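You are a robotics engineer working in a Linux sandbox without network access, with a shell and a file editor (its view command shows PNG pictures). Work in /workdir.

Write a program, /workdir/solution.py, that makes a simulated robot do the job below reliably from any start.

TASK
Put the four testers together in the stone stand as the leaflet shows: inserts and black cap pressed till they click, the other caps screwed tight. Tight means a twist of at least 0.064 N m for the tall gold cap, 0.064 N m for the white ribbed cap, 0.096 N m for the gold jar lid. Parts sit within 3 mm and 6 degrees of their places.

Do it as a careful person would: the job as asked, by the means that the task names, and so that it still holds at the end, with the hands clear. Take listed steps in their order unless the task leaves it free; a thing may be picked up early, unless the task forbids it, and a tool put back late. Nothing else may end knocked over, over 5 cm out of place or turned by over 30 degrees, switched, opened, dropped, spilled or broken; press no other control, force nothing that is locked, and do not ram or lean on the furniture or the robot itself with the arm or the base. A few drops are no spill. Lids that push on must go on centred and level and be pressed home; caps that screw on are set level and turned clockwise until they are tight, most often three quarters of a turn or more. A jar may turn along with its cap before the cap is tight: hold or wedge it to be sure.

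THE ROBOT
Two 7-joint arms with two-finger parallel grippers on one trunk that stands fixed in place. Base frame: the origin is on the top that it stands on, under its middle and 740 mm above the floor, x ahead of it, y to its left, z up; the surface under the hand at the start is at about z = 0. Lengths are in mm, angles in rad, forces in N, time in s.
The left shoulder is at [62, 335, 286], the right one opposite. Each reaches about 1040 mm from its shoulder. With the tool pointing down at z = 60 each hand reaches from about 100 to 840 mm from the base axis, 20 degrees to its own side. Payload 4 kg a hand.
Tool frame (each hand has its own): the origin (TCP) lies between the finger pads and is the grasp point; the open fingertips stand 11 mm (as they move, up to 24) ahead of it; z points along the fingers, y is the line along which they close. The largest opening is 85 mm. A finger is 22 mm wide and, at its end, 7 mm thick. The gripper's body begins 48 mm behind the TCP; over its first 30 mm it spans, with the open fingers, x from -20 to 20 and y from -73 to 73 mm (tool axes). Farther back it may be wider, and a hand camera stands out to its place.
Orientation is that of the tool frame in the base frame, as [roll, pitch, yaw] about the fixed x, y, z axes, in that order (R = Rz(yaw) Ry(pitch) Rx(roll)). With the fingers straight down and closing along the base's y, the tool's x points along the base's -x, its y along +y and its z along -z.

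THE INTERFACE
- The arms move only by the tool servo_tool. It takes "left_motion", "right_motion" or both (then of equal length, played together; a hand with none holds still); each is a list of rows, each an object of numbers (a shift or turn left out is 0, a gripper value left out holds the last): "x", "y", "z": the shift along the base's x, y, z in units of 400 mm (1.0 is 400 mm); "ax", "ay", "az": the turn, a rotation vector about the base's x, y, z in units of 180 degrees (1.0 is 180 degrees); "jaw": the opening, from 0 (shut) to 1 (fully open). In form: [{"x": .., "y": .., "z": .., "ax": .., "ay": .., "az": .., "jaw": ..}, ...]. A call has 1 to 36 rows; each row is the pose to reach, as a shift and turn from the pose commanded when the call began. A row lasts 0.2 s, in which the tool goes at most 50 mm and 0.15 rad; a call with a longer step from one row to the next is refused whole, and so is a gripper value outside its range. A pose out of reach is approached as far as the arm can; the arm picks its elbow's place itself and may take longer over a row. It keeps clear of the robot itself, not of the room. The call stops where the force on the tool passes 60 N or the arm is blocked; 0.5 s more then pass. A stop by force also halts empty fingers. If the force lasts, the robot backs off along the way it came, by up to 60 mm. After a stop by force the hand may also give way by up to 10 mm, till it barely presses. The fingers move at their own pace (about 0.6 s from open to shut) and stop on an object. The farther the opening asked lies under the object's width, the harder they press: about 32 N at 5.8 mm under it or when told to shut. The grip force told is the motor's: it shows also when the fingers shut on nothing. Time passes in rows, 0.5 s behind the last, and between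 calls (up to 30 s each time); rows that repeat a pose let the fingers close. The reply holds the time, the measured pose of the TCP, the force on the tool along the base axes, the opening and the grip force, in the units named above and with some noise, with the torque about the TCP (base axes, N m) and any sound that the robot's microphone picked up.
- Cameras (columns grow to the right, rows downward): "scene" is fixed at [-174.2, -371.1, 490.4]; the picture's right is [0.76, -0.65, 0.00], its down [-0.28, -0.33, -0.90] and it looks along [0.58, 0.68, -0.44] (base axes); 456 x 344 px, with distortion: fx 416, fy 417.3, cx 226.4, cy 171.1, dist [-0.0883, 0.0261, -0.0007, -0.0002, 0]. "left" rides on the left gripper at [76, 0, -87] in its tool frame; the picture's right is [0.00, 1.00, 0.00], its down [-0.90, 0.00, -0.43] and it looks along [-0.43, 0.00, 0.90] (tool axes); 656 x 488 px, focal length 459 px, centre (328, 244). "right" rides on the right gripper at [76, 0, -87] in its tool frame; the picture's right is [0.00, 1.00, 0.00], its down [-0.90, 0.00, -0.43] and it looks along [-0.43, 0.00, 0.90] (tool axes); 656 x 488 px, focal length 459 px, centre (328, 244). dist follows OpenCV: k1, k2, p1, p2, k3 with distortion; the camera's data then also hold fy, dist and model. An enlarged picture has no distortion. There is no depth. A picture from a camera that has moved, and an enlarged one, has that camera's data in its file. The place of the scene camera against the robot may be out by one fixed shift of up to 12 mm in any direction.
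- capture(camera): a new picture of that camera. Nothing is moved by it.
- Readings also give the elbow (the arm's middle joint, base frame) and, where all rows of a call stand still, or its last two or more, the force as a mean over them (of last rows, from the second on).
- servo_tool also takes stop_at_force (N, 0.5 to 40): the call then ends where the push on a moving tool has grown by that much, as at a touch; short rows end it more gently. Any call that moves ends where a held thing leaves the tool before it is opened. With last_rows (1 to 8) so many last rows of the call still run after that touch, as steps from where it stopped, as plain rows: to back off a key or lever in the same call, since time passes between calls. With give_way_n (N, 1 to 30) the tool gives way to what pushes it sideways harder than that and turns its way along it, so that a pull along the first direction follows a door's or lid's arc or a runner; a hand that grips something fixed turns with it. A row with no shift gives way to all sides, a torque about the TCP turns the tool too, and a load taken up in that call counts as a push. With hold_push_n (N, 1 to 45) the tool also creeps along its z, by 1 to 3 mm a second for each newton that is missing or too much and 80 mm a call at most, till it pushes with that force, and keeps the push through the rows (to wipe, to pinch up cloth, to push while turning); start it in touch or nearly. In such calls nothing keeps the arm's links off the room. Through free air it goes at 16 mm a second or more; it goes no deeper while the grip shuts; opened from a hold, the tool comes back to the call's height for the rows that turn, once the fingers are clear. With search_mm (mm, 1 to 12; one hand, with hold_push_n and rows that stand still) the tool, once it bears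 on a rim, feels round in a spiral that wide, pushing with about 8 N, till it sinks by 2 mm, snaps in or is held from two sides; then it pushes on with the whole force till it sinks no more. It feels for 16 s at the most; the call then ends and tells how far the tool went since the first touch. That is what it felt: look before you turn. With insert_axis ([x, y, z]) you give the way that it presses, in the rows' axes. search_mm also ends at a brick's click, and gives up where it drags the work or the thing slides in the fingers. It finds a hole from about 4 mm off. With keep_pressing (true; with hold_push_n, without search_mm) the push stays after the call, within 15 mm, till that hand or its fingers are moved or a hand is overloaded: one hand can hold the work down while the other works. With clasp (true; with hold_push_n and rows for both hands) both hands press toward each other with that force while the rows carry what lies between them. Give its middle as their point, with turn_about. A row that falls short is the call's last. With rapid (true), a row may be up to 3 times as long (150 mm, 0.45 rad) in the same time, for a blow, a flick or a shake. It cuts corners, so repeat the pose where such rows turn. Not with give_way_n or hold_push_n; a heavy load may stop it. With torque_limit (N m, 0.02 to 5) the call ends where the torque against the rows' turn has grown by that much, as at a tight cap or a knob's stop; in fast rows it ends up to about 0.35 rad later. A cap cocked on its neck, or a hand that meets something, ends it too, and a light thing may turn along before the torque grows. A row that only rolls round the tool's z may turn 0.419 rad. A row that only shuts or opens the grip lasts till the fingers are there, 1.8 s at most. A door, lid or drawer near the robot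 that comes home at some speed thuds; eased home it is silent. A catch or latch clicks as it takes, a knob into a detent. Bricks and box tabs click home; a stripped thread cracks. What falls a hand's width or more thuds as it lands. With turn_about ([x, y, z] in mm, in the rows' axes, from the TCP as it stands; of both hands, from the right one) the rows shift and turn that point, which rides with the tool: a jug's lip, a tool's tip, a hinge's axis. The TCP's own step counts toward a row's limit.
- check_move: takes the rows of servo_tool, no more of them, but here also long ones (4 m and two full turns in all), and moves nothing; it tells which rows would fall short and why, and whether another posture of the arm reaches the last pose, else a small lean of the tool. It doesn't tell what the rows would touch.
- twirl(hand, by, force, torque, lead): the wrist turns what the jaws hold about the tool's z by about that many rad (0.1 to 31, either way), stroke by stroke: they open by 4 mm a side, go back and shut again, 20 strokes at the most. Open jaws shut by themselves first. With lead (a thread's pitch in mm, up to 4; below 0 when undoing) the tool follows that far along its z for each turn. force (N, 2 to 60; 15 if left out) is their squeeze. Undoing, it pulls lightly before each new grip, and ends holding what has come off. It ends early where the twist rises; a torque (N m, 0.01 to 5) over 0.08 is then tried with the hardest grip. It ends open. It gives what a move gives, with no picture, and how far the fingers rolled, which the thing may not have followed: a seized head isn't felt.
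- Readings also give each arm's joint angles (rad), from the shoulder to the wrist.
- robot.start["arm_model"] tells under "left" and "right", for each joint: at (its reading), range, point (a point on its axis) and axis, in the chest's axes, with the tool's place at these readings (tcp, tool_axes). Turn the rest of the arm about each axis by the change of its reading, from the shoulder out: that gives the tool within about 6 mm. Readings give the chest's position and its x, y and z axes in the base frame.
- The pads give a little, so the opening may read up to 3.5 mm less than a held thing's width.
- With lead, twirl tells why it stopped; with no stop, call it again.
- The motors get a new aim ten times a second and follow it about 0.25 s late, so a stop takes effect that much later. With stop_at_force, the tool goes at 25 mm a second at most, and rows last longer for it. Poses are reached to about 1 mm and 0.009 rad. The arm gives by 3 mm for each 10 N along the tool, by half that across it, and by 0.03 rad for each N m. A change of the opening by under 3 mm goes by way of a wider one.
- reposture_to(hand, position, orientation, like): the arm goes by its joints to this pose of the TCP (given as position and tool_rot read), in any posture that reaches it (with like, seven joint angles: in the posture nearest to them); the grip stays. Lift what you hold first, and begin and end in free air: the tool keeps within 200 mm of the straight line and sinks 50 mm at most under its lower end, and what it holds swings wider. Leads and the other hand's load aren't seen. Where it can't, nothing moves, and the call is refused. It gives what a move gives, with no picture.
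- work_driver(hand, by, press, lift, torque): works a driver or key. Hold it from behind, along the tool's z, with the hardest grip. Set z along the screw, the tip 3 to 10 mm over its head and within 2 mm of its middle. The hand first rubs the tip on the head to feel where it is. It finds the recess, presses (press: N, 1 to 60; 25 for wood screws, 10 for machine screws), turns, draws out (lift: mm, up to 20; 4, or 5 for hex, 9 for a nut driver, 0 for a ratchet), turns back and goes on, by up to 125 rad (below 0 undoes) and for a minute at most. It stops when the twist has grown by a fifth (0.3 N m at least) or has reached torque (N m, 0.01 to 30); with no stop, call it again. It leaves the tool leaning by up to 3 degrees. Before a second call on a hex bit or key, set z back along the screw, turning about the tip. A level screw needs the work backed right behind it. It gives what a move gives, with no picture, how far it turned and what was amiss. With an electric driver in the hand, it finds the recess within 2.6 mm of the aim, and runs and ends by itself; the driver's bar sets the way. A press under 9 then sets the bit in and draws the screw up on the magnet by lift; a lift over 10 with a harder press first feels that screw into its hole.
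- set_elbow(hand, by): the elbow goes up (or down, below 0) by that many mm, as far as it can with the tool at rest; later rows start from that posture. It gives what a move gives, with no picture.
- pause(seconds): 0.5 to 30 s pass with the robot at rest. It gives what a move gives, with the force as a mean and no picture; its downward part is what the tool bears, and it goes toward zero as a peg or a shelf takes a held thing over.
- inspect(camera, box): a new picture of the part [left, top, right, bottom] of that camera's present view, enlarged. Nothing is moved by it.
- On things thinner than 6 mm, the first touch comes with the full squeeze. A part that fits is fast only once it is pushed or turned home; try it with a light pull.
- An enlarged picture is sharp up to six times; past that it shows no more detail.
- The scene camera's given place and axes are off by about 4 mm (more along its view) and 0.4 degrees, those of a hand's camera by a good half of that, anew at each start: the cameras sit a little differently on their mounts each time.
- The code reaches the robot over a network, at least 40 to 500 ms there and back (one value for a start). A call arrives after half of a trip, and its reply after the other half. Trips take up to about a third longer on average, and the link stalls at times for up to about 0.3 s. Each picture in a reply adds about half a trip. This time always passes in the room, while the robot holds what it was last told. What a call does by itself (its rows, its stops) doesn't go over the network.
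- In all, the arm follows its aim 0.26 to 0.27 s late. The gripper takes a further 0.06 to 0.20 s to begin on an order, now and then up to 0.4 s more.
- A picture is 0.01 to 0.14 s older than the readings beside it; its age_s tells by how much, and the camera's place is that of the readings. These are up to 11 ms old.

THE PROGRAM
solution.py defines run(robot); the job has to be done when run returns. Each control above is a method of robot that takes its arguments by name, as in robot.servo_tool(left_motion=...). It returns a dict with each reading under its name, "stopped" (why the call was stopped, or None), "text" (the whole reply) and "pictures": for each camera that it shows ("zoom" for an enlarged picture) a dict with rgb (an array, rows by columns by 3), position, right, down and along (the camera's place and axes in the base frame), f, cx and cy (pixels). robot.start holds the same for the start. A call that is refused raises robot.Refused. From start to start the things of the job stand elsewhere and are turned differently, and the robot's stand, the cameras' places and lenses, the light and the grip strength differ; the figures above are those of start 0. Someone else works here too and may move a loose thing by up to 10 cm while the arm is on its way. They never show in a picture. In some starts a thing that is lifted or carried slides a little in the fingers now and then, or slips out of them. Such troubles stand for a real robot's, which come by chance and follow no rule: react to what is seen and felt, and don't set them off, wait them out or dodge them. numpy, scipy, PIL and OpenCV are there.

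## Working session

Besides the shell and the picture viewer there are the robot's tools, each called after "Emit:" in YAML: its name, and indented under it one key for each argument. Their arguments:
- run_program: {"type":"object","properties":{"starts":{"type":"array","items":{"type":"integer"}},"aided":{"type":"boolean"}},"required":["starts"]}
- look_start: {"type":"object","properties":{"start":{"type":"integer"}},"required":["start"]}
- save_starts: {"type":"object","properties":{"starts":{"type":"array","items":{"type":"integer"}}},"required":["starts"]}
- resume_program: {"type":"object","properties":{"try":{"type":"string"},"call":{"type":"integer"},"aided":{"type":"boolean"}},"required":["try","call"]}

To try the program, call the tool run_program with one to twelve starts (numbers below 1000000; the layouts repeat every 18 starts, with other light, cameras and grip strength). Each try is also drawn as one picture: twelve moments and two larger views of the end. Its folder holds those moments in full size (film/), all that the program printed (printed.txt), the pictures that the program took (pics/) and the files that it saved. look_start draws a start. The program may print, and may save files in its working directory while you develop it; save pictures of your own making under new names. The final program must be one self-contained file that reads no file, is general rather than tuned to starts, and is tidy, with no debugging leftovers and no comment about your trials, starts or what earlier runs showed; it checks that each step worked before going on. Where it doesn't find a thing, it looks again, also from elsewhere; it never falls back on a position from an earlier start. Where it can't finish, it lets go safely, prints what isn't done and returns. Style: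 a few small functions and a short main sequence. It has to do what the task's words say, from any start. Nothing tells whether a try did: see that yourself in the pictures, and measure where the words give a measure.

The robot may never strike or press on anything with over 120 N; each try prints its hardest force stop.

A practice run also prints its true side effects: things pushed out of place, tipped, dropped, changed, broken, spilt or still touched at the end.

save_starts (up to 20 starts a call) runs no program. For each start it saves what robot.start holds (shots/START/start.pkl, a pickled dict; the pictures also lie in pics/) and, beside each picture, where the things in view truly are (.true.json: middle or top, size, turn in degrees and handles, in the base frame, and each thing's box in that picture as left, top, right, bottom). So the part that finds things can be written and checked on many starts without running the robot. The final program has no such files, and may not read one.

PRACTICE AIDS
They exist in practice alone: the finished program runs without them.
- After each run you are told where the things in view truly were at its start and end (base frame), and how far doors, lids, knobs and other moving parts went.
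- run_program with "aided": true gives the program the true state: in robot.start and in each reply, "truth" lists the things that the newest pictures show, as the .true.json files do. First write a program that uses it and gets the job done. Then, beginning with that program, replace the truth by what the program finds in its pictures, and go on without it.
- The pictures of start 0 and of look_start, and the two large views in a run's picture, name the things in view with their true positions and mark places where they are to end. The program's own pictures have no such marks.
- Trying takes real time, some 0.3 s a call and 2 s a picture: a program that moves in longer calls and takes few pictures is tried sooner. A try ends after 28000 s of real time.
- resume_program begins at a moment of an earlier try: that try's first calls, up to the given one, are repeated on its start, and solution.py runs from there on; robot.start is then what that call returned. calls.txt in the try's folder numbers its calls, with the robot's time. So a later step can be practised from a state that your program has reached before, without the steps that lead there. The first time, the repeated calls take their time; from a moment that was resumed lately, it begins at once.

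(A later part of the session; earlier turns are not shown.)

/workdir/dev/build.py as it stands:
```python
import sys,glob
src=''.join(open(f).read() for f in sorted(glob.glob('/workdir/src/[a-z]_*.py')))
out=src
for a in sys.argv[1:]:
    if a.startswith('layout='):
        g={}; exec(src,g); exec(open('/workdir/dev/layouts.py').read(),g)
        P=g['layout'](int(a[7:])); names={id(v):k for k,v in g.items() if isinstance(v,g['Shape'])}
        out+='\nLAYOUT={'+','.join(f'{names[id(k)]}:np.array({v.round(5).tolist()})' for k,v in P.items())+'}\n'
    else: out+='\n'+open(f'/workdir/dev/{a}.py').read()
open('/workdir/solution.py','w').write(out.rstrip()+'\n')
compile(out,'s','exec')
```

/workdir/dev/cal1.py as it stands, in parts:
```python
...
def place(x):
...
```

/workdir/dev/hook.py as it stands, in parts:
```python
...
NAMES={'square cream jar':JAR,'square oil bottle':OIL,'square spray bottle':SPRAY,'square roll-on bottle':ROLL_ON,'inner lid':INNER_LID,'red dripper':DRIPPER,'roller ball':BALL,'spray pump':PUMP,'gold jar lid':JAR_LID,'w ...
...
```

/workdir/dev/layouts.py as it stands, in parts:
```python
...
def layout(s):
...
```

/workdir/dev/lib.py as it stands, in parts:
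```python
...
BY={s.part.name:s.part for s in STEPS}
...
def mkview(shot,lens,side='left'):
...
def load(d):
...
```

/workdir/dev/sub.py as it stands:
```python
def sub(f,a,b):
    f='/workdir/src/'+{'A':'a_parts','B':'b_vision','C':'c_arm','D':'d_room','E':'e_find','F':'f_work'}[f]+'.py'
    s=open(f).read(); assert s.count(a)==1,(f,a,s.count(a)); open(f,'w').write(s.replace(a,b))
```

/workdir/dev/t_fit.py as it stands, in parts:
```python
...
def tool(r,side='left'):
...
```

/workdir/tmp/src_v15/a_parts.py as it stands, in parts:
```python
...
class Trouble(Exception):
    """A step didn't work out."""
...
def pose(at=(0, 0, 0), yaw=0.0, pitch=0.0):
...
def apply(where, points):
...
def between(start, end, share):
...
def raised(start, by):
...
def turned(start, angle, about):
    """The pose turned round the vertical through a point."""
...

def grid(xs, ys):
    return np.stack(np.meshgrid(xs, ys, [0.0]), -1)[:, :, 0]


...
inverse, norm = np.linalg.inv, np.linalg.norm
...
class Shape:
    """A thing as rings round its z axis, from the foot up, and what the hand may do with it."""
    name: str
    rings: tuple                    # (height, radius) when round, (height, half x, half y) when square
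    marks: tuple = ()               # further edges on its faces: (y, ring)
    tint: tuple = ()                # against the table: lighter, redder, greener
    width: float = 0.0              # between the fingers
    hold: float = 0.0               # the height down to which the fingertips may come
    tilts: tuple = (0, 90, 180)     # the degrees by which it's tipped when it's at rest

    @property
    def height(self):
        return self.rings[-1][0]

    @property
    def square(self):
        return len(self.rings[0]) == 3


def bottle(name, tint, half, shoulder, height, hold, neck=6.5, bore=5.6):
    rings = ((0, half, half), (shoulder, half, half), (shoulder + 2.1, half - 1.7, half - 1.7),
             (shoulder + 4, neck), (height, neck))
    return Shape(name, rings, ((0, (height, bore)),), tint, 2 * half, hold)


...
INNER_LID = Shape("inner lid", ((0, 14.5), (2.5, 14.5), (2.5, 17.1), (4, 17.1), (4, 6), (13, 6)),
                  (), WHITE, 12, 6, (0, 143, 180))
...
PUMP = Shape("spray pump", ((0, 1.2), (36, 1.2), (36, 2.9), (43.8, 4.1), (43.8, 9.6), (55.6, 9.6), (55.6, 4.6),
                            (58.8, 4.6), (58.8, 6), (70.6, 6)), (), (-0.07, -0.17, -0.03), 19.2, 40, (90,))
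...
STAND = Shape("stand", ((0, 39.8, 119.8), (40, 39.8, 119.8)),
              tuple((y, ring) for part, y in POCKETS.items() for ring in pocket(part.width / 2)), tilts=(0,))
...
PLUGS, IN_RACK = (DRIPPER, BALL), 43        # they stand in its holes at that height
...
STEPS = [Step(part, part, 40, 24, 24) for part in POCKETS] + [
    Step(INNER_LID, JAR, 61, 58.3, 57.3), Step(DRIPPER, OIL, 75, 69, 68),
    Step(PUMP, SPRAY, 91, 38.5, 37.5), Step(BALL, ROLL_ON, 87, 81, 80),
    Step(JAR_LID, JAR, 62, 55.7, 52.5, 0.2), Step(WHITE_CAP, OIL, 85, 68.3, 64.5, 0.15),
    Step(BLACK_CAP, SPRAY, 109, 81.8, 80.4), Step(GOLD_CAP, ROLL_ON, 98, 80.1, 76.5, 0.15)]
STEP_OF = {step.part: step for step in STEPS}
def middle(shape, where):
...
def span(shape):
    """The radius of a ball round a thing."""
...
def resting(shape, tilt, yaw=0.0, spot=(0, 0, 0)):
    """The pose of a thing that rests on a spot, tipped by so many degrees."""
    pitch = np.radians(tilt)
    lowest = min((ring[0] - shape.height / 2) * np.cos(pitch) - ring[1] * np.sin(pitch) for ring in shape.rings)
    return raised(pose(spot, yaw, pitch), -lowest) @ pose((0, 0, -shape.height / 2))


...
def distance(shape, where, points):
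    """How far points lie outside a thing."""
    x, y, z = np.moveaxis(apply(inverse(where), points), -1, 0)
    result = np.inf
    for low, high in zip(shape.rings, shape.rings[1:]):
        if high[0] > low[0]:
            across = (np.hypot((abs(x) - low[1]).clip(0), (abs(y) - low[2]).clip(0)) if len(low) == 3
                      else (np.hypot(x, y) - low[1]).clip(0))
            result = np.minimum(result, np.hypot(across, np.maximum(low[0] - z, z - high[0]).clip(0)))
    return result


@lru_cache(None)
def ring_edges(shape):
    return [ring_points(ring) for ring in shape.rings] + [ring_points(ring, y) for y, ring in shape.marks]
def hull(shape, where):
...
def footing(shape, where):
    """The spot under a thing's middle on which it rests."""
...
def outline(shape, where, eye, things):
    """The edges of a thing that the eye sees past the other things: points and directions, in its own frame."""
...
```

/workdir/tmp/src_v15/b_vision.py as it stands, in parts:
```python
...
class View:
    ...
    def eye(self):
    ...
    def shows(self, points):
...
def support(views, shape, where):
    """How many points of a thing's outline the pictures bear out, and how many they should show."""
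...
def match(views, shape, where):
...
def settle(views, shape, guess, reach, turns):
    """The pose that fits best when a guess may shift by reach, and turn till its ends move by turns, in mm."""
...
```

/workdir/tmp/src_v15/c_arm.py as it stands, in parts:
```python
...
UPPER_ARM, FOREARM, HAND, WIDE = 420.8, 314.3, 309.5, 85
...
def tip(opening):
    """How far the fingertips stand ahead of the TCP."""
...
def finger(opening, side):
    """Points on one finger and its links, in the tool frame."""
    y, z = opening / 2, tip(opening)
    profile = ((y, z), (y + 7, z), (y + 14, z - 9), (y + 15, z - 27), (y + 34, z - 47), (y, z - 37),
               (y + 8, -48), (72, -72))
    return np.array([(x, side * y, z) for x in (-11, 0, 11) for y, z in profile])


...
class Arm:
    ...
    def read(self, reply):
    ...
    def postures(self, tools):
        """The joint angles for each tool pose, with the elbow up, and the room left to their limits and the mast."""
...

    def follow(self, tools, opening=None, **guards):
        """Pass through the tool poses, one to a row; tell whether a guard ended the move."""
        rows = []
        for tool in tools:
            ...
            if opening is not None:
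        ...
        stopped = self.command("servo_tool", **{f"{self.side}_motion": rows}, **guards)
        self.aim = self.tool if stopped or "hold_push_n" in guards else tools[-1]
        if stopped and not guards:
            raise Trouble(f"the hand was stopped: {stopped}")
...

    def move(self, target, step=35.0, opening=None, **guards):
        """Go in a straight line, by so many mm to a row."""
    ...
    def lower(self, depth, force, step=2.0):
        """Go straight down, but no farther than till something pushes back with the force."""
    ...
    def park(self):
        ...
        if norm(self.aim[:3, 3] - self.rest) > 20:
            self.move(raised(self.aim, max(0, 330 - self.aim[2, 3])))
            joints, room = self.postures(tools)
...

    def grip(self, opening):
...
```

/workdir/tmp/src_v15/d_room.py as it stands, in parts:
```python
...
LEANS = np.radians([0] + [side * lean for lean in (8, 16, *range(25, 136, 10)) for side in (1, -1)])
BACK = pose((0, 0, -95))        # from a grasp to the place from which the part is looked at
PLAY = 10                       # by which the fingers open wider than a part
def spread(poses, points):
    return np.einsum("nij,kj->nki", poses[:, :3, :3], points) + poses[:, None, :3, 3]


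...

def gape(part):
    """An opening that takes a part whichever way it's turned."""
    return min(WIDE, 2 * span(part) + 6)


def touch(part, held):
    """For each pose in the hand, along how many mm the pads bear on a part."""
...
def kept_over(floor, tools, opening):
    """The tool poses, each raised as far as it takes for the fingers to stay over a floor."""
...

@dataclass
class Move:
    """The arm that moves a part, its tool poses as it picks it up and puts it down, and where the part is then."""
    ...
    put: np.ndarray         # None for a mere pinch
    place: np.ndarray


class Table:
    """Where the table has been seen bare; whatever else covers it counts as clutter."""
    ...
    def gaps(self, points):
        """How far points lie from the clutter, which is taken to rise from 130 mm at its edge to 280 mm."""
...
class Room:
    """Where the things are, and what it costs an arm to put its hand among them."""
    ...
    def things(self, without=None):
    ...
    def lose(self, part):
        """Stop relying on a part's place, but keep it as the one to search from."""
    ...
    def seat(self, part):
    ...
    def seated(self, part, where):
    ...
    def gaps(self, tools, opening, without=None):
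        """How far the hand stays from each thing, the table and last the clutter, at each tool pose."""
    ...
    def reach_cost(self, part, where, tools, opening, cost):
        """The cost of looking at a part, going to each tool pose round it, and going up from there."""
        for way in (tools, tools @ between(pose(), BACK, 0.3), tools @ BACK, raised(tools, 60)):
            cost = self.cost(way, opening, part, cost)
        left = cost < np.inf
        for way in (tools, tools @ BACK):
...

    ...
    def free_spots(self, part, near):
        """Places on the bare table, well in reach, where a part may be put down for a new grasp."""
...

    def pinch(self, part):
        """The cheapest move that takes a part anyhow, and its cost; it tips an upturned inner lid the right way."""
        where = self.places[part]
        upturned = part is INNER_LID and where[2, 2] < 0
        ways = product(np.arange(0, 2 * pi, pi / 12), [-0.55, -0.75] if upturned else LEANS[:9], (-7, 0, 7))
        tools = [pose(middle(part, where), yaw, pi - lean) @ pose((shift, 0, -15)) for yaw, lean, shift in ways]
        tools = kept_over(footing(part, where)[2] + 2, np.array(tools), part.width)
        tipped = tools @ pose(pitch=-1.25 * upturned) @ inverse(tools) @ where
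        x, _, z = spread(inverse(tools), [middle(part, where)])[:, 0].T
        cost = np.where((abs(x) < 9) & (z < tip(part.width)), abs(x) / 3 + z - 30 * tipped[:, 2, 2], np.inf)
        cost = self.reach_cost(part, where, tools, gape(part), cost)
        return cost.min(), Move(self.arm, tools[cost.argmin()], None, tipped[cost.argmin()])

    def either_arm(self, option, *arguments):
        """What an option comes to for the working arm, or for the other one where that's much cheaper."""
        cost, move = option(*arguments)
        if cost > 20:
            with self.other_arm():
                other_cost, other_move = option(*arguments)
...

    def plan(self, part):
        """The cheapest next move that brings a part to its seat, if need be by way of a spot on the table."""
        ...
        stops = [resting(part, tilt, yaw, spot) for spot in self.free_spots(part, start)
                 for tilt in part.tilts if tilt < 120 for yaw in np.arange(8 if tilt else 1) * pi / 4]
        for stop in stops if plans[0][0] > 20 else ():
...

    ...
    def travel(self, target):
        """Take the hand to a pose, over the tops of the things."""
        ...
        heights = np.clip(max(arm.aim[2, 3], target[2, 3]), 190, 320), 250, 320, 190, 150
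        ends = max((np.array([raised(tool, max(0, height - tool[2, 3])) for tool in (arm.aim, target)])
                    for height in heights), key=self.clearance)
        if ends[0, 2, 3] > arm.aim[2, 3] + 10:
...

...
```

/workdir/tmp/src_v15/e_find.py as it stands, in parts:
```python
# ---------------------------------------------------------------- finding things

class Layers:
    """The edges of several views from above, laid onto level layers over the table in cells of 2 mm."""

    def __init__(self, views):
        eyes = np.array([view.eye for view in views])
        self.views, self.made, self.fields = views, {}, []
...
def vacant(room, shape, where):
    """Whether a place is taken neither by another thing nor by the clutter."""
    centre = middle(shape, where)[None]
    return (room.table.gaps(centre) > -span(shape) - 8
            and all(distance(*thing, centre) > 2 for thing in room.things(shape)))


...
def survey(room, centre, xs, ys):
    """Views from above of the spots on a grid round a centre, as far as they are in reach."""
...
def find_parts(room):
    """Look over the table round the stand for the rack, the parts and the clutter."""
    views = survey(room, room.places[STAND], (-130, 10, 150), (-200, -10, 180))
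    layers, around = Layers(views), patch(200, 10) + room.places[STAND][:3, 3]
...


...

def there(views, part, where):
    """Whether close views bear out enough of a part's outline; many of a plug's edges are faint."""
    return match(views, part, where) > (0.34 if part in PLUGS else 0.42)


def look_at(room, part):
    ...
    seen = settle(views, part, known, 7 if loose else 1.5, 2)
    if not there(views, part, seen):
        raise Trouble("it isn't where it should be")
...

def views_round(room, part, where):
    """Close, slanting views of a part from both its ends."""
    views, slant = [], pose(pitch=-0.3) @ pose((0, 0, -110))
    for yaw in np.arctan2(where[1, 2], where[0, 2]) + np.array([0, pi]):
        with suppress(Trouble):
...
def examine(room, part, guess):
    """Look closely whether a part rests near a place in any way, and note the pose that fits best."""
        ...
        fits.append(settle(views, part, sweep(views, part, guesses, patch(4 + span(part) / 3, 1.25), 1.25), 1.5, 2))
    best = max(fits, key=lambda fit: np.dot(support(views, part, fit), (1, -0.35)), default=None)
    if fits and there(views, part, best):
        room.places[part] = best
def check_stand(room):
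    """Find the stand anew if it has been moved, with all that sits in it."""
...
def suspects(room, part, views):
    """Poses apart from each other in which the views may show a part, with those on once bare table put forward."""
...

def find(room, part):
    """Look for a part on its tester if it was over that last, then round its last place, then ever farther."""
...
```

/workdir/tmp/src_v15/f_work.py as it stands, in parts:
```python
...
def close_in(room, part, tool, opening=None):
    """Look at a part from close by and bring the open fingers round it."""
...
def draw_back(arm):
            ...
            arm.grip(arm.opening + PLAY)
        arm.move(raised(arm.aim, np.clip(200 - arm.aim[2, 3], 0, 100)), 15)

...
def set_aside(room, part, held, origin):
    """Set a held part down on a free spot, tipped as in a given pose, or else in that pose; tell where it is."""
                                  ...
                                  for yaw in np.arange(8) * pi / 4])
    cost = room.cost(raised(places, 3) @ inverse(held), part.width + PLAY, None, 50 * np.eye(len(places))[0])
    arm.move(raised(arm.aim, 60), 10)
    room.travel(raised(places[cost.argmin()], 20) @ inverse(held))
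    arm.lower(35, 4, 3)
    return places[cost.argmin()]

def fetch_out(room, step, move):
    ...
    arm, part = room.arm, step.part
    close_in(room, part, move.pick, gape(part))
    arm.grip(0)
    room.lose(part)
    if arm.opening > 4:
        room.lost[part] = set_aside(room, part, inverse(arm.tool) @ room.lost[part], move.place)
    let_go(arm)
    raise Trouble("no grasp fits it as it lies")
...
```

```bash
cd /workdir; export OMP_NUM_THREADS=1; cat > tmp/ed1.py <<'EOF'
exec(open('/workdir/dev/sub.py').read())
# rest on an edge
sub('A','''    tilts: tuple = (0, 90, 180)     # the degrees by which it's tipped when it's at rest''',
'''    tilts: tuple = (0, 90, 180)     # the degrees by which it's tipped when it's at rest; below 0 on a long edge''')
sub('A','''((0, (height, bore)),), tint, 2 * half, hold)''','''((0, (height, bore)),), tint, 2 * half, hold, (0, 90, -90, 180))''')
sub('A','''    pitch = np.radians(tilt)
    lowest = min((ring[0] - shape.height / 2) * np.cos(pitch) - ring[1] * np.sin(pitch) for ring in shape.rings)
    return raised(pose(spot, yaw, pitch), -lowest) @ pose((0, 0, -shape.height / 2))''',
'''    pitch, spin, rise = np.radians(abs(tilt)), *((pi / 4, 1.35) if tilt < 0 else (0, 1))
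    lowest = min((ring[0] - shape.height / 2) * np.cos(pitch) - ring[1] * np.sin(pitch) for ring in shape.rings)
    return raised(pose(spot, yaw, pitch), -rise * lowest) @ pose((0, 0, -shape.height / 2), spin)''')
sub('D','''for tilt in part.tilts if tilt < 120 for''','''for tilt in part.tilts if 0 <= tilt < 120 for''')
# fingers
sub('C','''    profile = ((y, z), (y + 7, z), (y + 14, z - 9), (y + 15, z - 27), (y + 34, z - 47), (y, z - 37),
               (y + 8, -48), (72, -72))
    return np.array([(x, side * y, z) for x in (-11, 0, 11) for y, z in profile])''',
'''    corners = np.array([(y + 8, -48), (y, z - 37), (y, z), (y + 7, z), (y + 14, z - 9), (y + 15, z - 27),
                        (y + 34, z - 47), (72, -72)])
    border = np.vstack([np.linspace(a, b, int(norm(b - a) / 7) + 1, False) for a, b in zip(corners, corners[1:])])
    return np.array([(x, side * y, z) for x, line in ((-11, border), (0, corners), (11, border)) for y, z in line])''')
# joint limits on the way up
sub('C','''    def follow(self, tools''','''    def lifted(self, tool, height):
        """A tool pose raised to a height, or as near to that as the joints allow."""
        tools = np.array([raised(tool, by) for by in np.linspace(0, max(0, height - tool[2, 3]), 20)])
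        room = self.postures(tools)[1]
        return tools[np.cumprod(room[1:] > min(0, room[0] - 0.02)).sum()]

    def follow(self, tools''')
sub('C','''        self.aim = self.tool if stopped or "hold_push_n" in guards else tools[-1]
''','''        arrived = not stopped and "hold_push_n" not in guards and norm(self.tool - tools[-1]) < 15
        self.aim = tools[-1] if arrived else self.tool
''')
sub('C','''self.move(raised(self.aim, max(0, 330 - self.aim[2, 3])))''','''self.move(self.lifted(self.aim, 330))''')
sub('D','''np.array([raised(tool, max(0, height - tool[2, 3])) for tool in (arm.aim, target)])
                    for height in heights), key=self.clearance)''','''np.array([arm.lifted(arm.aim, height), arm.lifted(target, height)]) for height in heights),
                   key=self.clearance)''')
sub('F','''arm.move(raised(arm.aim, np.clip(200 - arm.aim[2, 3], 0, 100)), 15)''','''arm.move(arm.lifted(arm.aim, min(200, arm.aim[2, 3] + 100)), 15)''')
sub('D','''        for way in (tools, tools @ between(pose(), BACK, 0.3), tools @ BACK, raised(tools, 60)):
            cost = self.cost(way, opening, part, cost)
''','''        cost = np.where(self.arm.postures(raised(tools @ BACK, 60))[1] > 0, cost, np.inf)
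        for way in (tools, tools @ between(pose(), BACK, 0.3), tools @ BACK, raised(tools, 60)):
            cost = self.cost(way, opening, part, cost)
''')
# a fit may not reach into another thing
sub('E','''    centre = middle(shape, where)[None]
    return (room.table.gaps(centre) > -span(shape) - 8
            and all(distance(*thing, centre) > 2 for thing in room.things(shape)))''',
'''    centre = middle(shape, where)[None]
    core = np.vstack([centre, centre + (hull(shape, where) - centre) * (0.6, 0.6, 0)])
    return (room.table.gaps(centre) > -span(shape) - 8
            and all(distance(*thing, core).min() > 1 for thing in room.things(shape)))''')
sub('E','''    best = max(fits, key=lambda fit: np.dot(support(views, part, fit), (1, -0.35)), default=None)
    if fits and there(views, part, best):''','''    best = max(fits, key=lambda fit: np.dot(support(views, part, fit), (1, -0.35)), default=None)
    if fits and there(views, part, best) and vacant(room, part, best):''')
sub('E','''def there(views, part, where):
    """Whether close views bear out enough of a part's outline; many of a plug's edges are faint."""
    return match(views, part, where) > (0.34 if part in PLUGS else 0.42)''',
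'''def there(views, part, where, expected=False):
    """Whether close views bear out enough of a part's outline; many of a plug's edges are faint."""
    return match(views, part, where) > (0.34 if expected or part in PLUGS else 0.42)''')
sub('E','''    if not there(views, part, seen):''','''    if not there(views, part, seen, loose):''')
EOF
python tmp/ed1.py; python dev/names.py; cat dev/t_plan.py | head -40; cat dev/layouts.py | head -30
```

```text
unused {'run'}
1290 lines
exec(open('/workdir/dev/lib.py').read()); exec(open('dev/layouts.py').read())
class R: start=pickle.load(open('shots/0/start.pkl','rb'))
sl=lambda t: round(np.degrees(np.arccos(-t[2,2].clip(-1,1))))
rng=np.random.default_rng(0)
worst=[]
def check(arm,a,b):
    e=np.array([raised(t,max(0,190-t[2,3])) for t in (a,b)]); J=arm.postures(e)[0]
    P=[e[0]]+arm.route(e[0],e[1],int(abs(J[1]-J[0])[:6].max()/.8))+[e[1]]
    for p,q in zip(P,P[1:]):
        j,room=arm.postures(np.array([p,q])); W=np.array([arm.tool_at(x)[:3,3] for x in np.linspace(*j,11)])
        worst.append((min(p[2,3],q[2,3])-W[:,2].min(), norm(W-np.linspace(p[:3,3],q[:3,3],11),axis=1).max(), room.min(), len(P)))
for s in range(18):
    room=Room(R); room.places=layout(s); out=[]
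    for st in STEPS:
        if st.part not in room.places: out.append('?'); room.places[st.part]=room.seat(st.part); continue
        for _ in range(4):
            m=room.plan(st.part)
            if m is None: out.append('NONE'); break
            check(m.arm,m.pick,m.put)
            room.places[st.part]=m.place; out.append(f"{'R' if m.arm is room.idle else ''}{sl(m.pick)}/{sl(m.put)}")
            if room.seated(st.part,m.place): break
            out[-1]+='>'
    print(s,' '.join(out))
w=np.array(worst); print('sink',np.sort(w[:,0])[-4:],'stray',np.sort(w[:,1])[-4:],'room',np.sort(w[:,2])[:4],np.bincount(w[:,3].astype(int)))
worst.clear(); res=[]
for i in range(60):
    s=i%18; room=Room(R); room.places=layout(s); part=[DRIPPER,BALL,INNER_LID][i%3]
    for st in STEPS[:[x.part for x in STEPS].index(part)]: room.places[st.part]=room.seat(st.part)
    while True:
        w=resting(part,part.tilts[1 if part in PLUGS else rng.integers(1,3)],rng.uniform(0,7),room.places[RACK][:3,3]+rng.normal(0,1,3)*(50,70,0))
        if all(distance(*t,hull(part,w)).min()>.3 for t in room.things(part)) and w[0,3]<520: break
    room.places[part]=w; near=min(distance(*t,middle(part,w)[None])[0] for t in room.things(part))
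    m=room.plan(part); r='plan'
    if m is None:
        try: t,tp=room.pinch(part,min(WIDE,2*span(part)+6)); r=f'pinch{sl(t)}:{np.degrees(np.arccos(tp[2,2])):.0f}'
        except Trouble: r='NONE'
    else: check(m.arm,m.pick,m.put)
    res.append(f'{part.name[:5]} {np.degrees(np.arccos(w[2,2])):.0f} d{near:.0f} {r}')
print(' | '.join(sorted(res)))
w=np.array(worst); print('sink',np.sort(w[:,0])[-4:],'stray',np.sort(w[:,1])[-4:],'room',np.sort(w[:,2])[:4],np.bincount(w[:,3].astype(int)))
import json,pickle
NAMES={'square cream jar':JAR,'square oil bottle':OIL,'square spray bottle':SPRAY,'square roll-on bottle':ROLL_ON,'inner lid':INNER_LID,'red dripper':DRIPPER,'roller ball':BALL,'spray pump':PUMP,'gold jar lid':JAR_LID,'white ribbed cap':WHITE_CAP,'black spray cap':BLACK_CAP,'tall gold cap':GOLD_CAP}
def true_pose(t):
    sh=NAMES[t['name']]; x,y,z=t['centre']; yaw=np.radians(t['yaw'])
    if t['tilt']>60: return pose((x,y,sh.width/2 if sh is PUMP else z),yaw-pi/2,pi/2)@pose((0,0,-sh.height/2))
    return pose((x,y,t['foot_top_z'][0]),yaw)
def layout(s):
    th={}
    for k in (s%18,s%18+18):
      for c in ('scene','left','right'):
        try: L=json.load(open(f'/workdir/shots/{k}/pics/000_{c}.true.json'))['things']
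        except OSError: continue
        for t in L: th[t['name']]=t
    P={NAMES[n]:true_pose(t) for n,t in th.items() if n in NAMES}
    st={**{k:(276,130) for k in(1,5,6,10,12,15,16)},**{k:(276,180) for k in(4,7,14)},**{k:(276,230) for k in(0,8,9,11,13,17)},2:(276,530),3:(226,480)}[s%18]
    P[STAND]=pose((*st,0)); P[RACK]=pose((st[0]+125,st[1]+35,0))
    P.setdefault(DRIPPER,P[RACK]@pose((0,-48,43))); P.setdefault(BALL,P[RACK]@pose((0,48,43)))
    return P
```

```bash
cd /workdir; export OMP_NUM_THREADS=1; cat > tmp/ed2.py <<'EOF'
exec(open('/workdir/dev/sub.py').read())
s=open('/workdir/src/d_room.py').read()
a=s.index('    def pinch(self, part):'); b=s.index('    def either_arm')
sub('D',s[a:b],'''    def pinch(self, part):
        """The cheapest move that takes a part anyhow, and its cost; it tips over what no grasp suits as it rests."""
        where, options = self.places[part], []
        upturned, on_edge = part is INNER_LID and where[2, 2] < 0, part.square and abs(where[2, :2].prod()) > 0.3
        leans = [-0.55, -0.75] if upturned else [-0.2, -0.45] if on_edge else LEANS[:9]
        for opening, tools in pinches(part, where, leans):
            tipped = tools @ pose(pitch=-1.25 * upturned - pi / 4 * on_edge) @ inverse(tools) @ where
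            held = inverse(tools) @ where
            x, y, z = spread(held, np.linspace((0, 0, 0), (0, 0, part.height), 31)).T
            depth = ((tip(opening - 8) - z) * (abs(x) < 9)).max(0)
            askew = abs(held[:, 1, 2]) * norm(held[:, ::2, 2], axis=1)
            cost = abs(x[15]) / 3 + abs(y[15]) + (8 - depth).clip(0) + part.height * askew
            cost += 50 * (upturned or on_edge) * (1 - tipped[:, 2, 2 - part.square])
            cost = self.reach_cost(part, where, tools, opening, np.where(depth > 0, cost, np.inf))
            options.append((cost.min(), Move(self.arm, tools[cost.argmin()], None, tipped[cost.argmin()], opening)))
        return min(options, key=lambda option: option[0])

''')
sub('D','''def gape(part):
    """An opening that takes a part whichever way it's turned."""
    return min(WIDE, 2 * span(part) + 6)


''','')
sub('D','''@dataclass
class Move:''','''def pinches(part, where, leans):
    """Tool poses that take some stretch of a part between the fingers, grouped by the opening that they need."""
    heights = [up for up in part.height / 2 + np.arange(-30, 31, 6) if 4 < up < part.height - 4]
    ways = product(heights, heading(where) + np.arange(0, 2 * pi, pi / 12), leans, (-7, 0, 7))
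    tools = np.array([pose(apply(where, (0, 0, up)), yaw, pi - lean) @ pose((shift, 0, -8))
                      for up, yaw, lean, shift in ways])
    x, y, _ = spread(inverse(tools) @ where, outline(part, where, (0, 0, 9000), {})[0]).T
    openings = 5 * np.ceil((2 * (abs(y) * (abs(x) < 14)).max(0) + 6) / 5)
    for opening in np.unique(openings[openings <= WIDE]):
        yield opening, kept_over(footing(part, where)[2] + 2, tools[openings == opening], opening - 8)


@dataclass
class Move:''')
sub('D','''    place: np.ndarray

''','''    place: np.ndarray
    opening: float = None

''')
sub('A','''def grid(xs, ys):''','''def heading(where):
    """The way that a pose's z axis points, seen from above."""
    return np.arctan2(where[1, 2], where[0, 2])


def grid(xs, ys):''')
sub('E','''np.arctan2(where[1, 2], where[0, 2]) + np.array([0, pi])''','''heading(where), heading(where) + pi''')
sub('F','''    close_in(room, part, move.pick, gape(part))
    arm.grip(0)
    room.lose(part)
    if arm.opening > 4:
        room.lost[part] = set_aside(room, part, inverse(arm.tool) @ room.lost[part], move.place)
''','''    close_in(room, part, move.pick, move.opening)
    arm.grip(0)
    room.lose(part)
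    room.lost[part] = set_aside(room, part, inverse(arm.tool) @ room.lost[part], move.place)
''')
sub('F','''    cost = room.cost(raised(places, 3) @ inverse(held), part.width + PLAY, None, 50 * np.eye(len(places))[0])
    arm.move(raised(arm.aim, 60), 10)
    room.travel(raised(places[cost.argmin()], 20) @ inverse(held))
    arm.lower(35, 4, 3)
    return places[cost.argmin()]''','''    tools = kept_over(3, raised(places, 3) @ inverse(held), arm.opening)
    best = room.cost(tools, arm.opening + PLAY, None, 50 * np.eye(len(places))[0]).argmin()
    arm.move(raised(arm.aim, 60), 10)
    room.travel(raised(tools[best], 17))
    arm.lower(35, 4, 3)
    return places[best]''')
EOF
python tmp/ed2.py; python dev/names.py; cat > dev/t_plan3.py <<'EOF'
exec(open('/workdir/dev/lib.py').read()); exec(open('dev/layouts.py').read())
class R: start=pickle.load(open('shots/0/start.pkl','rb'))
sl=lambda t: round(np.degrees(np.arccos(-t[2,2].clip(-1,1))))
def chain(room,part):
    out=''
    for _ in range(5):
        try: m=room.plan(part)
        except Trouble: return out+'NONE'
        out+='R'*(m.arm is room.idle)
        if m.put is None:
            held=inverse(m.pick)@room.places[part]; c=apply(held,(0,0,part.height/2))
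            out+=f'pinch[o{m.opening:.0f} s{sl(m.pick)} al{abs(held[1,2]):.2f} x{c[0]:.0f}]>'
            spot=next(room.free_spots(part,m.place)); w=m.place
            tilt=np.degrees(np.arccos(w[2,2].clip(-1,1))); tilt=min([t for t in part.tilts if t>=0],key=lambda t:abs(t-tilt))
            if part is INNER_LID and w[2,2]>0: tilt=0
            room.places[part]=resting(part,tilt,heading(w),spot); continue
        room.places[part]=m.place; out+=f'{sl(m.pick)}/{sl(m.put)}'
        if room.seated(part,m.place): return out
        out+='>'
    return out+'LOOP'
if sys.argv[1]=='plain':
  for s in range(18):
    room=Room(R); room.places=layout(s); out=[]; t0=time.time()
    for st in STEPS:
        out.append(chain(room,st.part) if st.part in room.places else '?'); room.places[st.part]=room.seat(st.part)
    print(s,' '.join(out),round(time.time()-t0))
else:
  rng=np.random.default_rng(int(sys.argv[1])); res=[]
  for i in range(int(sys.argv[2])):
    s=rng.integers(18); room=Room(R); room.places=layout(s); part=STEPS[i%12].part
    for st in STEPS[:i%12]: room.places[st.part]=room.seat(st.part)
    while True:
        tilt=rng.choice(part.tilts[1:] or part.tilts); 
        if rng.random()<.6 and 90 in part.tilts: tilt=90
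        w=resting(part,tilt,rng.uniform(0,7),room.places[STAND][:3,3]+(60,0,0)+rng.normal(0,1,3)*(90,110,0))
        pts=np.vstack([hull(part,w),apply(w,outline(part,w,(0,0,9000),{})[0])])
        if all(distance(*t,pts).min()>.3 for t in room.things(part)) and 60<w[0,3]<room.places[STAND][0,3]+230: break
    room.places[part]=w; near=min(distance(*t,pts).min() for t in room.things(part)); t0=time.time()
    c=(middle(part,w)-room.places[STAND][:3,3]).round()[:2]
    print(s,part.name[:9],tilt,c,f'h{np.degrees(heading(w)):.0f} d{near:.0f}',chain(room,part),round(time.time()-t0),flush=True)
EOF
(python dev/t_plan3.py plain > tmp/p1.txt 2>&1 &); python dev/t_plan3.py 1 72 2>&1 | tee tmp/p2.txt | grep -c .; cat tmp/p1.txt; grep "pinch\|NONE\|LOOP\|Error" tmp/p2.txt
```

```text
unused {'run'}
1307 lines
Still running in the background as job /tmp/bash_jobs.1000/db16c8fe5e93 (pid 7662).
```

```bash
cd /workdir; cat tmp/p1.txt; cat tmp/p2.txt
```

```text
0 8/8 25/25 8/8 8/8 0/0 0/0 56/35 8/8 8/8 8/8 35/35 35/35 13
1 25/25 8/8 8/8 8/8 0/0 0/0 ? 0/0 8/8 8/8 35/35 35/35 12
2 8/8 8/8 0/0 8/8 0/0 0/0 16/5>45/45 0/0 35/35 16/16 35/35 35/35 37
3 16/16 8/8 8/8 8/8 25/25 8/8 5/5>35/55 0/0 16/16 8/8 35/35 35/35 31
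4 8/8 16/16 35/35 16/16 0/0 0/0 16/5>45/45 0/0 8/8 8/8 35/35 35/35 35
5 25/25 8/8 8/8 35/35 16/16 0/0 15/15>45/45 0/0 8/8 0/0 35/35 35/35 37
6 8/8 35/35 8/8 8/8 0/0 0/0 35/35>45/45 0/0 8/8 8/8 35/35 35/35 35
7 16/16 8/8 25/25 16/16 0/0 0/0 45/45 0/0 8/8 0/0 35/35 35/35 12
8 8/8 35/35 16/16 8/8 0/0 0/0 5/5>35/55 8/8 8/8 25/25 35/35 35/35 32
9 8/8 16/16 16/16 8/8 16/16 0/0 15/15>35/55 8/8 8/8 ? 35/35 35/35 28
10 8/8 8/8 ? 16/16 0/0 0/0 5/5>45/45 0/0 35/35 8/8 0/0 35/35 32
11 8/8 16/16 16/16 8/8 0/0 0/0 R16/5>35/55 8/8 8/8 ? 35/35 35/35 30
12 8/8 8/8 8/8 8/8 0/0 0/0 45/45 0/0 8/8 8/8 35/35 35/35 12
13 25/25 8/8 16/16 16/16 16/16 0/0 ? 8/8 8/8 35/35 35/35 35/35 10
14 8/8 8/8 8/8 25/25 0/0 0/0 45/45 0/0 35/35 16/16 35/35 35/35 10
15 8/8 25/25 8/8 8/8 0/0 0/0 56/35 0/0 35/35 0/0 35/35 0/0 31
16 25/25 0/0 8/8 8/8 0/0 0/0 45/45 0/0 35/35 8/8 35/35 35/35 11
17 8/8 8/8 16/16 8/8 35/35 0/0 35/55 8/8 35/35 8/8 35/35 35/35 10
8 cream jar -90 [-110.  -19.] h26 d46 Rpinch[o65 s26 al0.00 x0]>55/35 13
13 oil bottl -90 [  14. -181.] h16 d40 Rpinch[o60 s11 al1.00 x0]>55/35 16
11 spray bot 180 [ 78. -51.] h-25 d18 pinch[o40 s0 al0.00 x0]>45/45>25/65 38
11 roll-on b 180 [170. -33.] h60 d8 pinch[o35 s0 al0.00 x0]>45/45>35/55 34
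14 inner lid 180 [  29. -163.] h-90 d26 pinch[o45 s32 al0.00 x-7]>pinch[o40 s32 al0.60 x-1]>pinch[o45 s32 al0.30 x-6]>0/0 36
10 red dripp 68 [ -87. -131.] h-52 d41 33/35 1
11 spray pum 90 [60. 49.] h66 d5 pinch[o80 s8 al0.97 x0]>35/55 37
13 roller ba 96 [ 90. -72.] h-69 d31 41/55 1
11 gold jar  90 [ 94. -96.] h137 d33 5/5>35/55 46
11 white rib 90 [ 73. -21.] h29 d16 5/5>45/45 54
4 black cap 90 [ 102. -114.] h169 d3 pinch[o40 s0 al1.00 x0]>5/5>45/45 97
2 tall gold 90 [116. 280.] h146 d159 45/45 1
15 cream jar 90 [-38. 160.] h31 d6 15/15>55/35 11
12 oil bottl 90 [  74. -235.] h-23 d19 25/65>8/8 12
7 spray bot 90 [-90.  91.] h7 d17 25/65>8/8 11
6 roll-on b 180 [ 139. -125.] h105 d37 45/45>35/55 12
12 inner lid 143 [ 228. -107.] h30 d94 pinch[o45 s32 al0.00 x-6]>0/0 12
14 red dripp 100 [  83. -155.] h17 d48 55/45 1
12 spray pum 90 [ 69. -20.] h-120 d6 pinch[o80 s0 al0.97 x-0]>56/35 37
11 roller ba 68 [-79.  68.] h-99 d31 R23/23>33/35 59
12 gold jar  90 [ 82. -82.] h155 d24 5/5>45/45 44
6 white rib 90 [  64. -150.] h26 d26 45/45 1
```

```bash
cd /workdir; export OMP_NUM_THREADS=1; kill -- -$(cat /tmp/bash_jobs.1000/db16c8fe5e93/pid); cat > tmp/ed3.py <<'EOF'
exec(open('/workdir/dev/sub.py').read())
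s=open('/workdir/src/a_parts.py').read()
a=s.index('    x, y, z = np.moveaxis(apply(inverse(where), points), -1, 0)\n    result = np.inf'); b=s.index('@lru_cache(None)\ndef ring_edges')
sub('A',s[a:b],'''    back = inverse(where)
    x, y, z = np.float32(back[:3, :3] @ points.reshape(-1, 3).T + back[:3, 3:])
    radius, squared = np.sqrt(x * x + y * y), np.inf
    for low, high in zip(shape.rings, shape.rings[1:]):
        if high[0] > low[0]:
            sideways = [radius - low[1]] if len(low) == 2 else [abs(x) - low[1], abs(y) - low[2]]
            apart = [np.maximum(gap, 0) ** 2 for gap in sideways + [np.maximum(low[0] - z, z - high[0])]]
            squared = np.minimum(squared, sum(apart))
    return np.sqrt(squared).reshape(points.shape[:-1])


''')
sub('D','''    return np.einsum("nij,kj->nki", poses[:, :3, :3], points) + poses[:, None, :3, 3]''','''    return points @ poses[:, :3, :3].transpose(0, 2, 1) + poses[:, None, :3, 3]''')
EOF
python tmp/ed3.py; cat > tmp/e11.py <<'EOF'
exec(open('/workdir/dev/t_plan3.py').read().split("if sys.argv[1]")[0])
import cProfile,pstats
room=Room(R); room.places=layout(5)
for st in STEPS[:6]: room.places[st.part]=room.seat(st.part)
pr=cProfile.Profile(); pr.enable(); print(chain(room,PUMP)); pr.disable(); pstats.Stats(pr).sort_stats('tottime').print_stats(10)
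EOF
python tmp/e11.py | cut -c1-150
```

```text
15/15>45/45
         584968 function calls (584960 primitive calls) in 7.059 seconds

   Ordered by: internal time
   List reduced from 171 to 10 due to restriction <10>

   ncalls  tottime  percall  cumtime  percall filename:lineno(function)
     9316    2.639    0.000    3.482    0.000 <string>:231(distance)
      400    0.855    0.002    1.053    0.003 <string>:476(postures)
      480    0.474    0.001    0.475    0.001 <string>:599(spread)
    24096    0.251    0.000    0.251    0.000 {built-in method builtins.sum}
    14545    0.245    0.000    0.245    0.000 {built-in method numpy.array}
      800    0.242    0.000    0.745    0.001 <string>:430(finger)
      320    0.241    0.001    4.224    0.013 <string>:712(gaps)
     8980    0.188    0.000    0.188    0.000 {method 'reduce' of 'numpy.ufunc' objects}
```

```bash
cd /workdir; export OMP_NUM_THREADS=1; (python dev/t_plan3.py 1 96 > tmp/p2.txt 2>&1 &) ; cat > tmp/e12.py <<'EOF'
exec(open('/workdir/dev/t_ref.py').read().split("if __name__")[0])
res=[]
for d in sorted(glob.glob('runs/026_*'))+sorted(glob.glob('runs/02[04]_*')):
    sh,tags=pickle.load(open(d+'/shots.pkl','rb'))
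    ks=sorted(tags); first=[k for k in ks if tags[k][0]=='look'][0]
    runs=[]; cur=[]
    for k in ks:
        if k>first and tags[k][0]=='over': cur.append(k)
        elif cur: runs.append(cur); cur=[]
    for r in runs:
        if len(r)!=5: continue
        views=[mkview(sh[j],tags[j][2],tags[j][3]) for j in r[1:]]
        tr={NAMES.get(t['name']):t for j in r for t in sh[j][2] or ()}
        for n,w in tags[r[-1]][4].items():
            if n not in BY or w[2,3]>20 and BY[n] not in PLUGS: continue
            p=BY[n]; vs=[v for v in views if v.shows(middle(p,w)[None])]
            if len(vs)>=3: res.append((round(match(vs,p,w),2),len(vs),n,d[-2:],r[0],p in tr and round(norm(np.array(tr[p]['centre'])-middle(p,w)))))
res.sort()
for x in res[:25]: print(x)
print(len(res),np.percentile([x[0] for x in res],[10,25,50]))
EOF
python tmp/e12.py
```

```text
(np.float64(-0.02), 3, 'white ribbed cap', '71', 286, 78)
(np.float64(-0.01), 3, 'white ribbed cap', '71', 260, False)
(np.float64(-0.01), 3, 'white ribbed cap', '71', 312, 78)
(np.float64(-0.01), 3, 'white ribbed cap', '71', 988, 78)
(np.float64(-0.01), 4, 'white ribbed cap', '71', 1092, 78)
(np.float64(0.0), 3, 'white ribbed cap', '71', 784, 78)
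(np.float64(-0.0), 4, 'white ribbed cap', '71', 823, 78)
(np.float64(-0.0), 4, 'white ribbed cap', '71', 927, 78)
(np.float64(0.1), 4, 'red dripper', '73', 753, 1)
(np.float64(0.22), 4, 'white ribbed cap', '71', 129, 5)
(np.float64(0.22), 4, 'white ribbed cap', '71', 189, 5)
(np.float64(0.23), 4, 'white ribbed cap', '71', 101, 5)
(np.float64(0.24), 3, 'white ribbed cap', '71', 232, 5)
(np.float64(0.26), 4, 'white ribbed cap', '71', 71, 5)
(np.float64(0.28), 3, 'white ribbed cap', '71', 160, 5)
(np.float64(0.4), 3, 'roller ball', '62', 75, False)
(np.float64(0.5), 3, 'spray pump', '71', 71, 1)
(np.float64(0.5), 3, 'spray pump', '71', 189, 1)
(np.float64(0.5), 4, 'spray pump', '72', 179, 1)
(np.float64(0.51), 3, 'red dripper', '71', 71, 0)
(np.float64(0.51), 3, 'red dripper', '73', 88, 1)
(np.float64(0.51), 3, 'spray pump', '59', 65, False)
(np.float64(0.53), 3, 'spray pump', '71', 101, 1)
(np.float64(0.53), 3, 'spray pump', '71', 286, 1)
(np.float64(0.54), 3, 'red dripper', '72', 332, 0)
151 [0.4  0.57 0.71]
```

```bash
cd /workdir; export OMP_NUM_THREADS=1; cat > tmp/ed4.py <<'EOF'
exec(open('/workdir/dev/sub.py').read())
s=open('/workdir/src/e_find.py').read()
a=s.index('def find(room, part):')
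sub('E',s[a:],'''def search(room, part, views):
    """Look for a part where some views suggest it, and failing that, ever farther round the stand."""
    for count, area in ((3, None), (5, NEAR_STAND), (8, FAR_FROM_STAND)):
        for guess in suspects(room, part, survey(room, room.places[STAND], *area) if area else views)[:count]:
            examine(room, part, guess)
            if part in room.places:
                return
    raise Trouble("it's nowhere to be seen")


def strayed(room, views, part):
    """Whether the views show that a loose part has left its place."""
    where = room.places[part]
    views = [view for view in views if view.shows(middle(part, where)[None])]
    return len(views) > 2 and not room.seated(part, where) and match(views, part, where) < 0.15


def find(room, part):
    """Look for a part on its tester if it was over that last, then round its last place, and for what it has moved."""
    check_stand(room)
    last, seat = room.lost.get(part, room.places[STAND]), room.seat(part)
    views = views_round(room, part, seat) if norm((middle(part, last) - middle(part, seat))[:2]) < 15 else []
    if views and there(views, part, settle(views, part, seat, 1.5, 0)):
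        room.places[part] = seat
        return
    views = survey(room, last, (-80, 80), (-80, 80))
    strays = [other for other in STEP_OF if other in room.places and strayed(room, views, other)]
    for other in strays:
        room.lose(other)
    search(room, part, views)
    for other in strays:
        with suppress(Trouble):
            search(room, other, views)
''')
sub('E','''survey(room, room.places[STAND], (-130, 10, 150), (-200, -10, 180))''','''survey(room, room.places[STAND], *NEAR_STAND)''')
sub('E','''finding things

class Layers:''','''finding things

NEAR_STAND = (-130, 10, 150), (-200, -10, 180)      # the grids of spots to look at from above
FAR_FROM_STAND = (-170, 20, 210), (-400, -230, -60, 110, 280)


class Layers:''')
EOF
python tmp/ed4.py; python dev/names.py; tail -c 200 src/e_find.py | cat -A | tail -4; head -3 src/f_work.py; sleep 420; grep -c . tmp/p2.txt;  grep "pinch\|NONE\|LOOP\|Error" tmp/p2.txt
```

```text
unused {'run'}
1329 lines
    search(room, part, views)$
    for other in strays:$
        with suppress(Trouble):$
            search(room, other, views)$
# ---------------------------------------------------------------- handling

def close_in(room, part, tool, opening=None):
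59
8 cream jar -90 [-110.  -19.] h26 d46 Rpinch[o65 s26 al0.00 x0]>55/35 5
13 oil bottl -90 [  14. -181.] h16 d40 Rpinch[o60 s11 al1.00 x0]>55/35 6
11 spray bot 180 [ 78. -51.] h-25 d18 pinch[o40 s0 al0.00 x0]>45/45>25/65 14
11 roll-on b 180 [170. -33.] h60 d8 pinch[o35 s0 al0.00 x0]>45/45>35/55 12
14 inner lid 180 [  29. -163.] h-90 d26 pinch[o45 s32 al0.00 x-7]>pinch[o40 s32 al0.60 x-1]>pinch[o45 s32 al0.30 x-6]>0/0 8
11 spray pum 90 [60. 49.] h66 d5 pinch[o80 s8 al0.97 x0]>35/55 9
4 black cap 90 [ 102. -114.] h169 d3 pinch[o40 s0 al1.00 x0]>5/5>45/45 24
12 inner lid 143 [ 228. -107.] h30 d94 pinch[o45 s32 al0.00 x-6]>0/0 3
12 spray pum 90 [ 69. -20.] h-120 d6 pinch[o80 s0 al0.97 x-0]>56/35 11
1 black cap 180 [137. -49.] h13 d2 pinch[o35 s0 al0.00 x-0]>45/45>45/45 24
12 cream jar -90 [73. 86.] h140 d3 Rpinch[o65 s11 al0.87 x-0]>55/35 6
11 oil bottl 180 [ 89. 105.] h100 d1 pinch[o45 s0 al0.00 x-0]>45/45>55/35 11
6 inner lid 180 [-58. -54.] h-143 d1 NONE 2
17 red dripp 68 [167.  78.] h153 d15 pinch[o25 s8 al0.00 x-4]>33/35 18
11 roller ba 68 [ 51. 125.] h-104 d4 pinch[o25 s8 al0.00 x-4]>23/45 17
11 white rib 90 [  64. -121.] h-130 d9 pinch[o35 s0 al1.00 x-0]>25/65 13
17 cream jar 90 [81.  3.] h34 d2 pinch[o55 s0 al0.26 x0]>35/55 5
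3 oil bottl -90 [  83. -144.] h-144 d28 pinch[o60 s11 al1.00 x-0]>5/5>45/45 10
7 roll-on b -90 [ 186. -163.] h52 d22 pinch[o70 s11 al1.00 x-0]>35/55 6
10 inner lid 143 [ 170. -124.] h-105 d4 pinch[o45 s32 al0.43 x-1]>0/0 3
16 gold jar  90 [-186. -117.] h-84 d19 pinch[o30 s25 al1.00 x0]>29/65 14
2 cream jar 90 [72. 44.] h-39 d5 pinch[o55 s0 al0.26 x0]>35/55 8
2 oil bottl 90 [ 76. -66.] h81 d5 pinch[o60 s0 al1.00 x-0]>45/45 9
0 spray bot 90 [-69. -52.] h-49 d2 pinch[o30 s16 al0.00 x25]>25/65 7
8 inner lid 180 [165.  -8.] h-103 d5 pinch[o45 s32 al0.00 x-2]>pinch[o45 s32 al0.00 x-6]>0/0 6
16 spray pum 90 [  -6. -151.] h14 d17 pinch[o80 s0 al1.00 x0]>45/45 9
4 black cap 90 [111. 130.] h-31 d7 pinch[o40 s8 al1.00 x-6]>45/45 17
```

```bash
cd /workdir; export OMP_NUM_THREADS=1; printf '\n\n' >> src/e_find.py; cat > tmp/ed5.py <<'EOF'
exec(open('/workdir/dev/sub.py').read())
s=open('/workdir/src/d_room.py').read()
a=s.index('    def pinch(self, part):'); b=s.index('    def either_arm')
sub('D',s[a:b],'''    def pinch(self, part):
        """The cheapest move that takes a part anyhow, and its cost; it tips over what no grasp suits as it rests."""
        where, ways, options = self.places[part], [(0, LEANS[:9])], []
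        if part is INNER_LID and where[2, 2] < 0:
            ways.append((1.25, (-0.55, -0.75)))
        if part.square and abs(where[2, :2].prod()) > 0.3:
            ways.append((pi / 4, (-0.2, -0.45)))
        for over, leans in ways:
            for opening, tools in pinches(part, where, leans):
                tipped = tools @ pose(pitch=-over) @ inverse(tools) @ where
                cost = 50 * (1 - tipped[:, 2, 2 - part.square]) if over else 100 * (len(ways) - 1)
                cost += awkwardness(part, inverse(tools) @ where, opening)
                cost = self.reach_cost(part, where, tools, opening, cost)
                best = cost.argmin()
                options.append((cost[best], Move(self.arm, tools[best], None, tipped[best], opening)))
        return min(options, key=lambda option: option[0])

''')
sub('D','''@dataclass
class Move:''','''def awkwardness(part, held, opening):
    """What speaks against each pose of a pinched part in the hand: off its middle, at the fingertips, or askew."""
    x, y, z = spread(held, np.linspace((0, 0, 0), (0, 0, part.height), 31)).T
    depth = ((tip(opening - 8) - z) * (abs(x) < 9)).max(0)
    askew = abs(held[:, 1, 2]) * norm(held[:, ::2, 2], axis=1)
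    return np.where(depth > 0, abs(x[15]) / 3 + abs(y[15]) + (8 - depth).clip(0) + part.height * askew, np.inf)


@dataclass
class Move:''')
EOF
python tmp/ed5.py; python dev/names.py; timeout 400 python dev/t_plan3.py plain > tmp/p1b.txt; diff <(sed 's/ [0-9]*$//' tmp/p1.txt) <(sed 's/ [0-9]*$//' tmp/p1b.txt); tail -n +60 tmp/p2.txt | grep "pinch\|NONE\|LOOP\|Error"
```

```text
unused {'run'}
1339 lines
13 inner lid 143 [ 63. 150.] h-4 d21 pinch[o45 s32 al0.43 x-1]>0/0 2
11 spray pum 90 [ 56. -22.] h-97 d5 pinch[o80 s8 al1.00 x-7]>35/55 10
5 roller ba 68 [-56.  45.] h115 d8 Rpinch[o30 s8 al0.90 x-5]>3/65 20
4 spray bot -90 [250.  21.] h48 d73 pinch[o75 s11 al1.00 x0]>45/45 6
16 roll-on b 90 [ 72. -49.] h-35 d0 pinch[o20 s35 al0.00 x-18]>35/55 8
11 inner lid 180 [ 47. 147.] h39 d11 pinch[o45 s32 al0.00 x-7]>pinch[o45 s32 al0.00 x-6]>0/0 5
8 red dripp 100 [93. 80.] h-104 d6 pinch[o30 s0 al0.98 x7]>5/27>33/35 35
```

```bash
cd /workdir; pkill -f t_plan3; python dev/build.py hook trace drop; cp -r src tmp/src_v16
```

```text
(no output)
```

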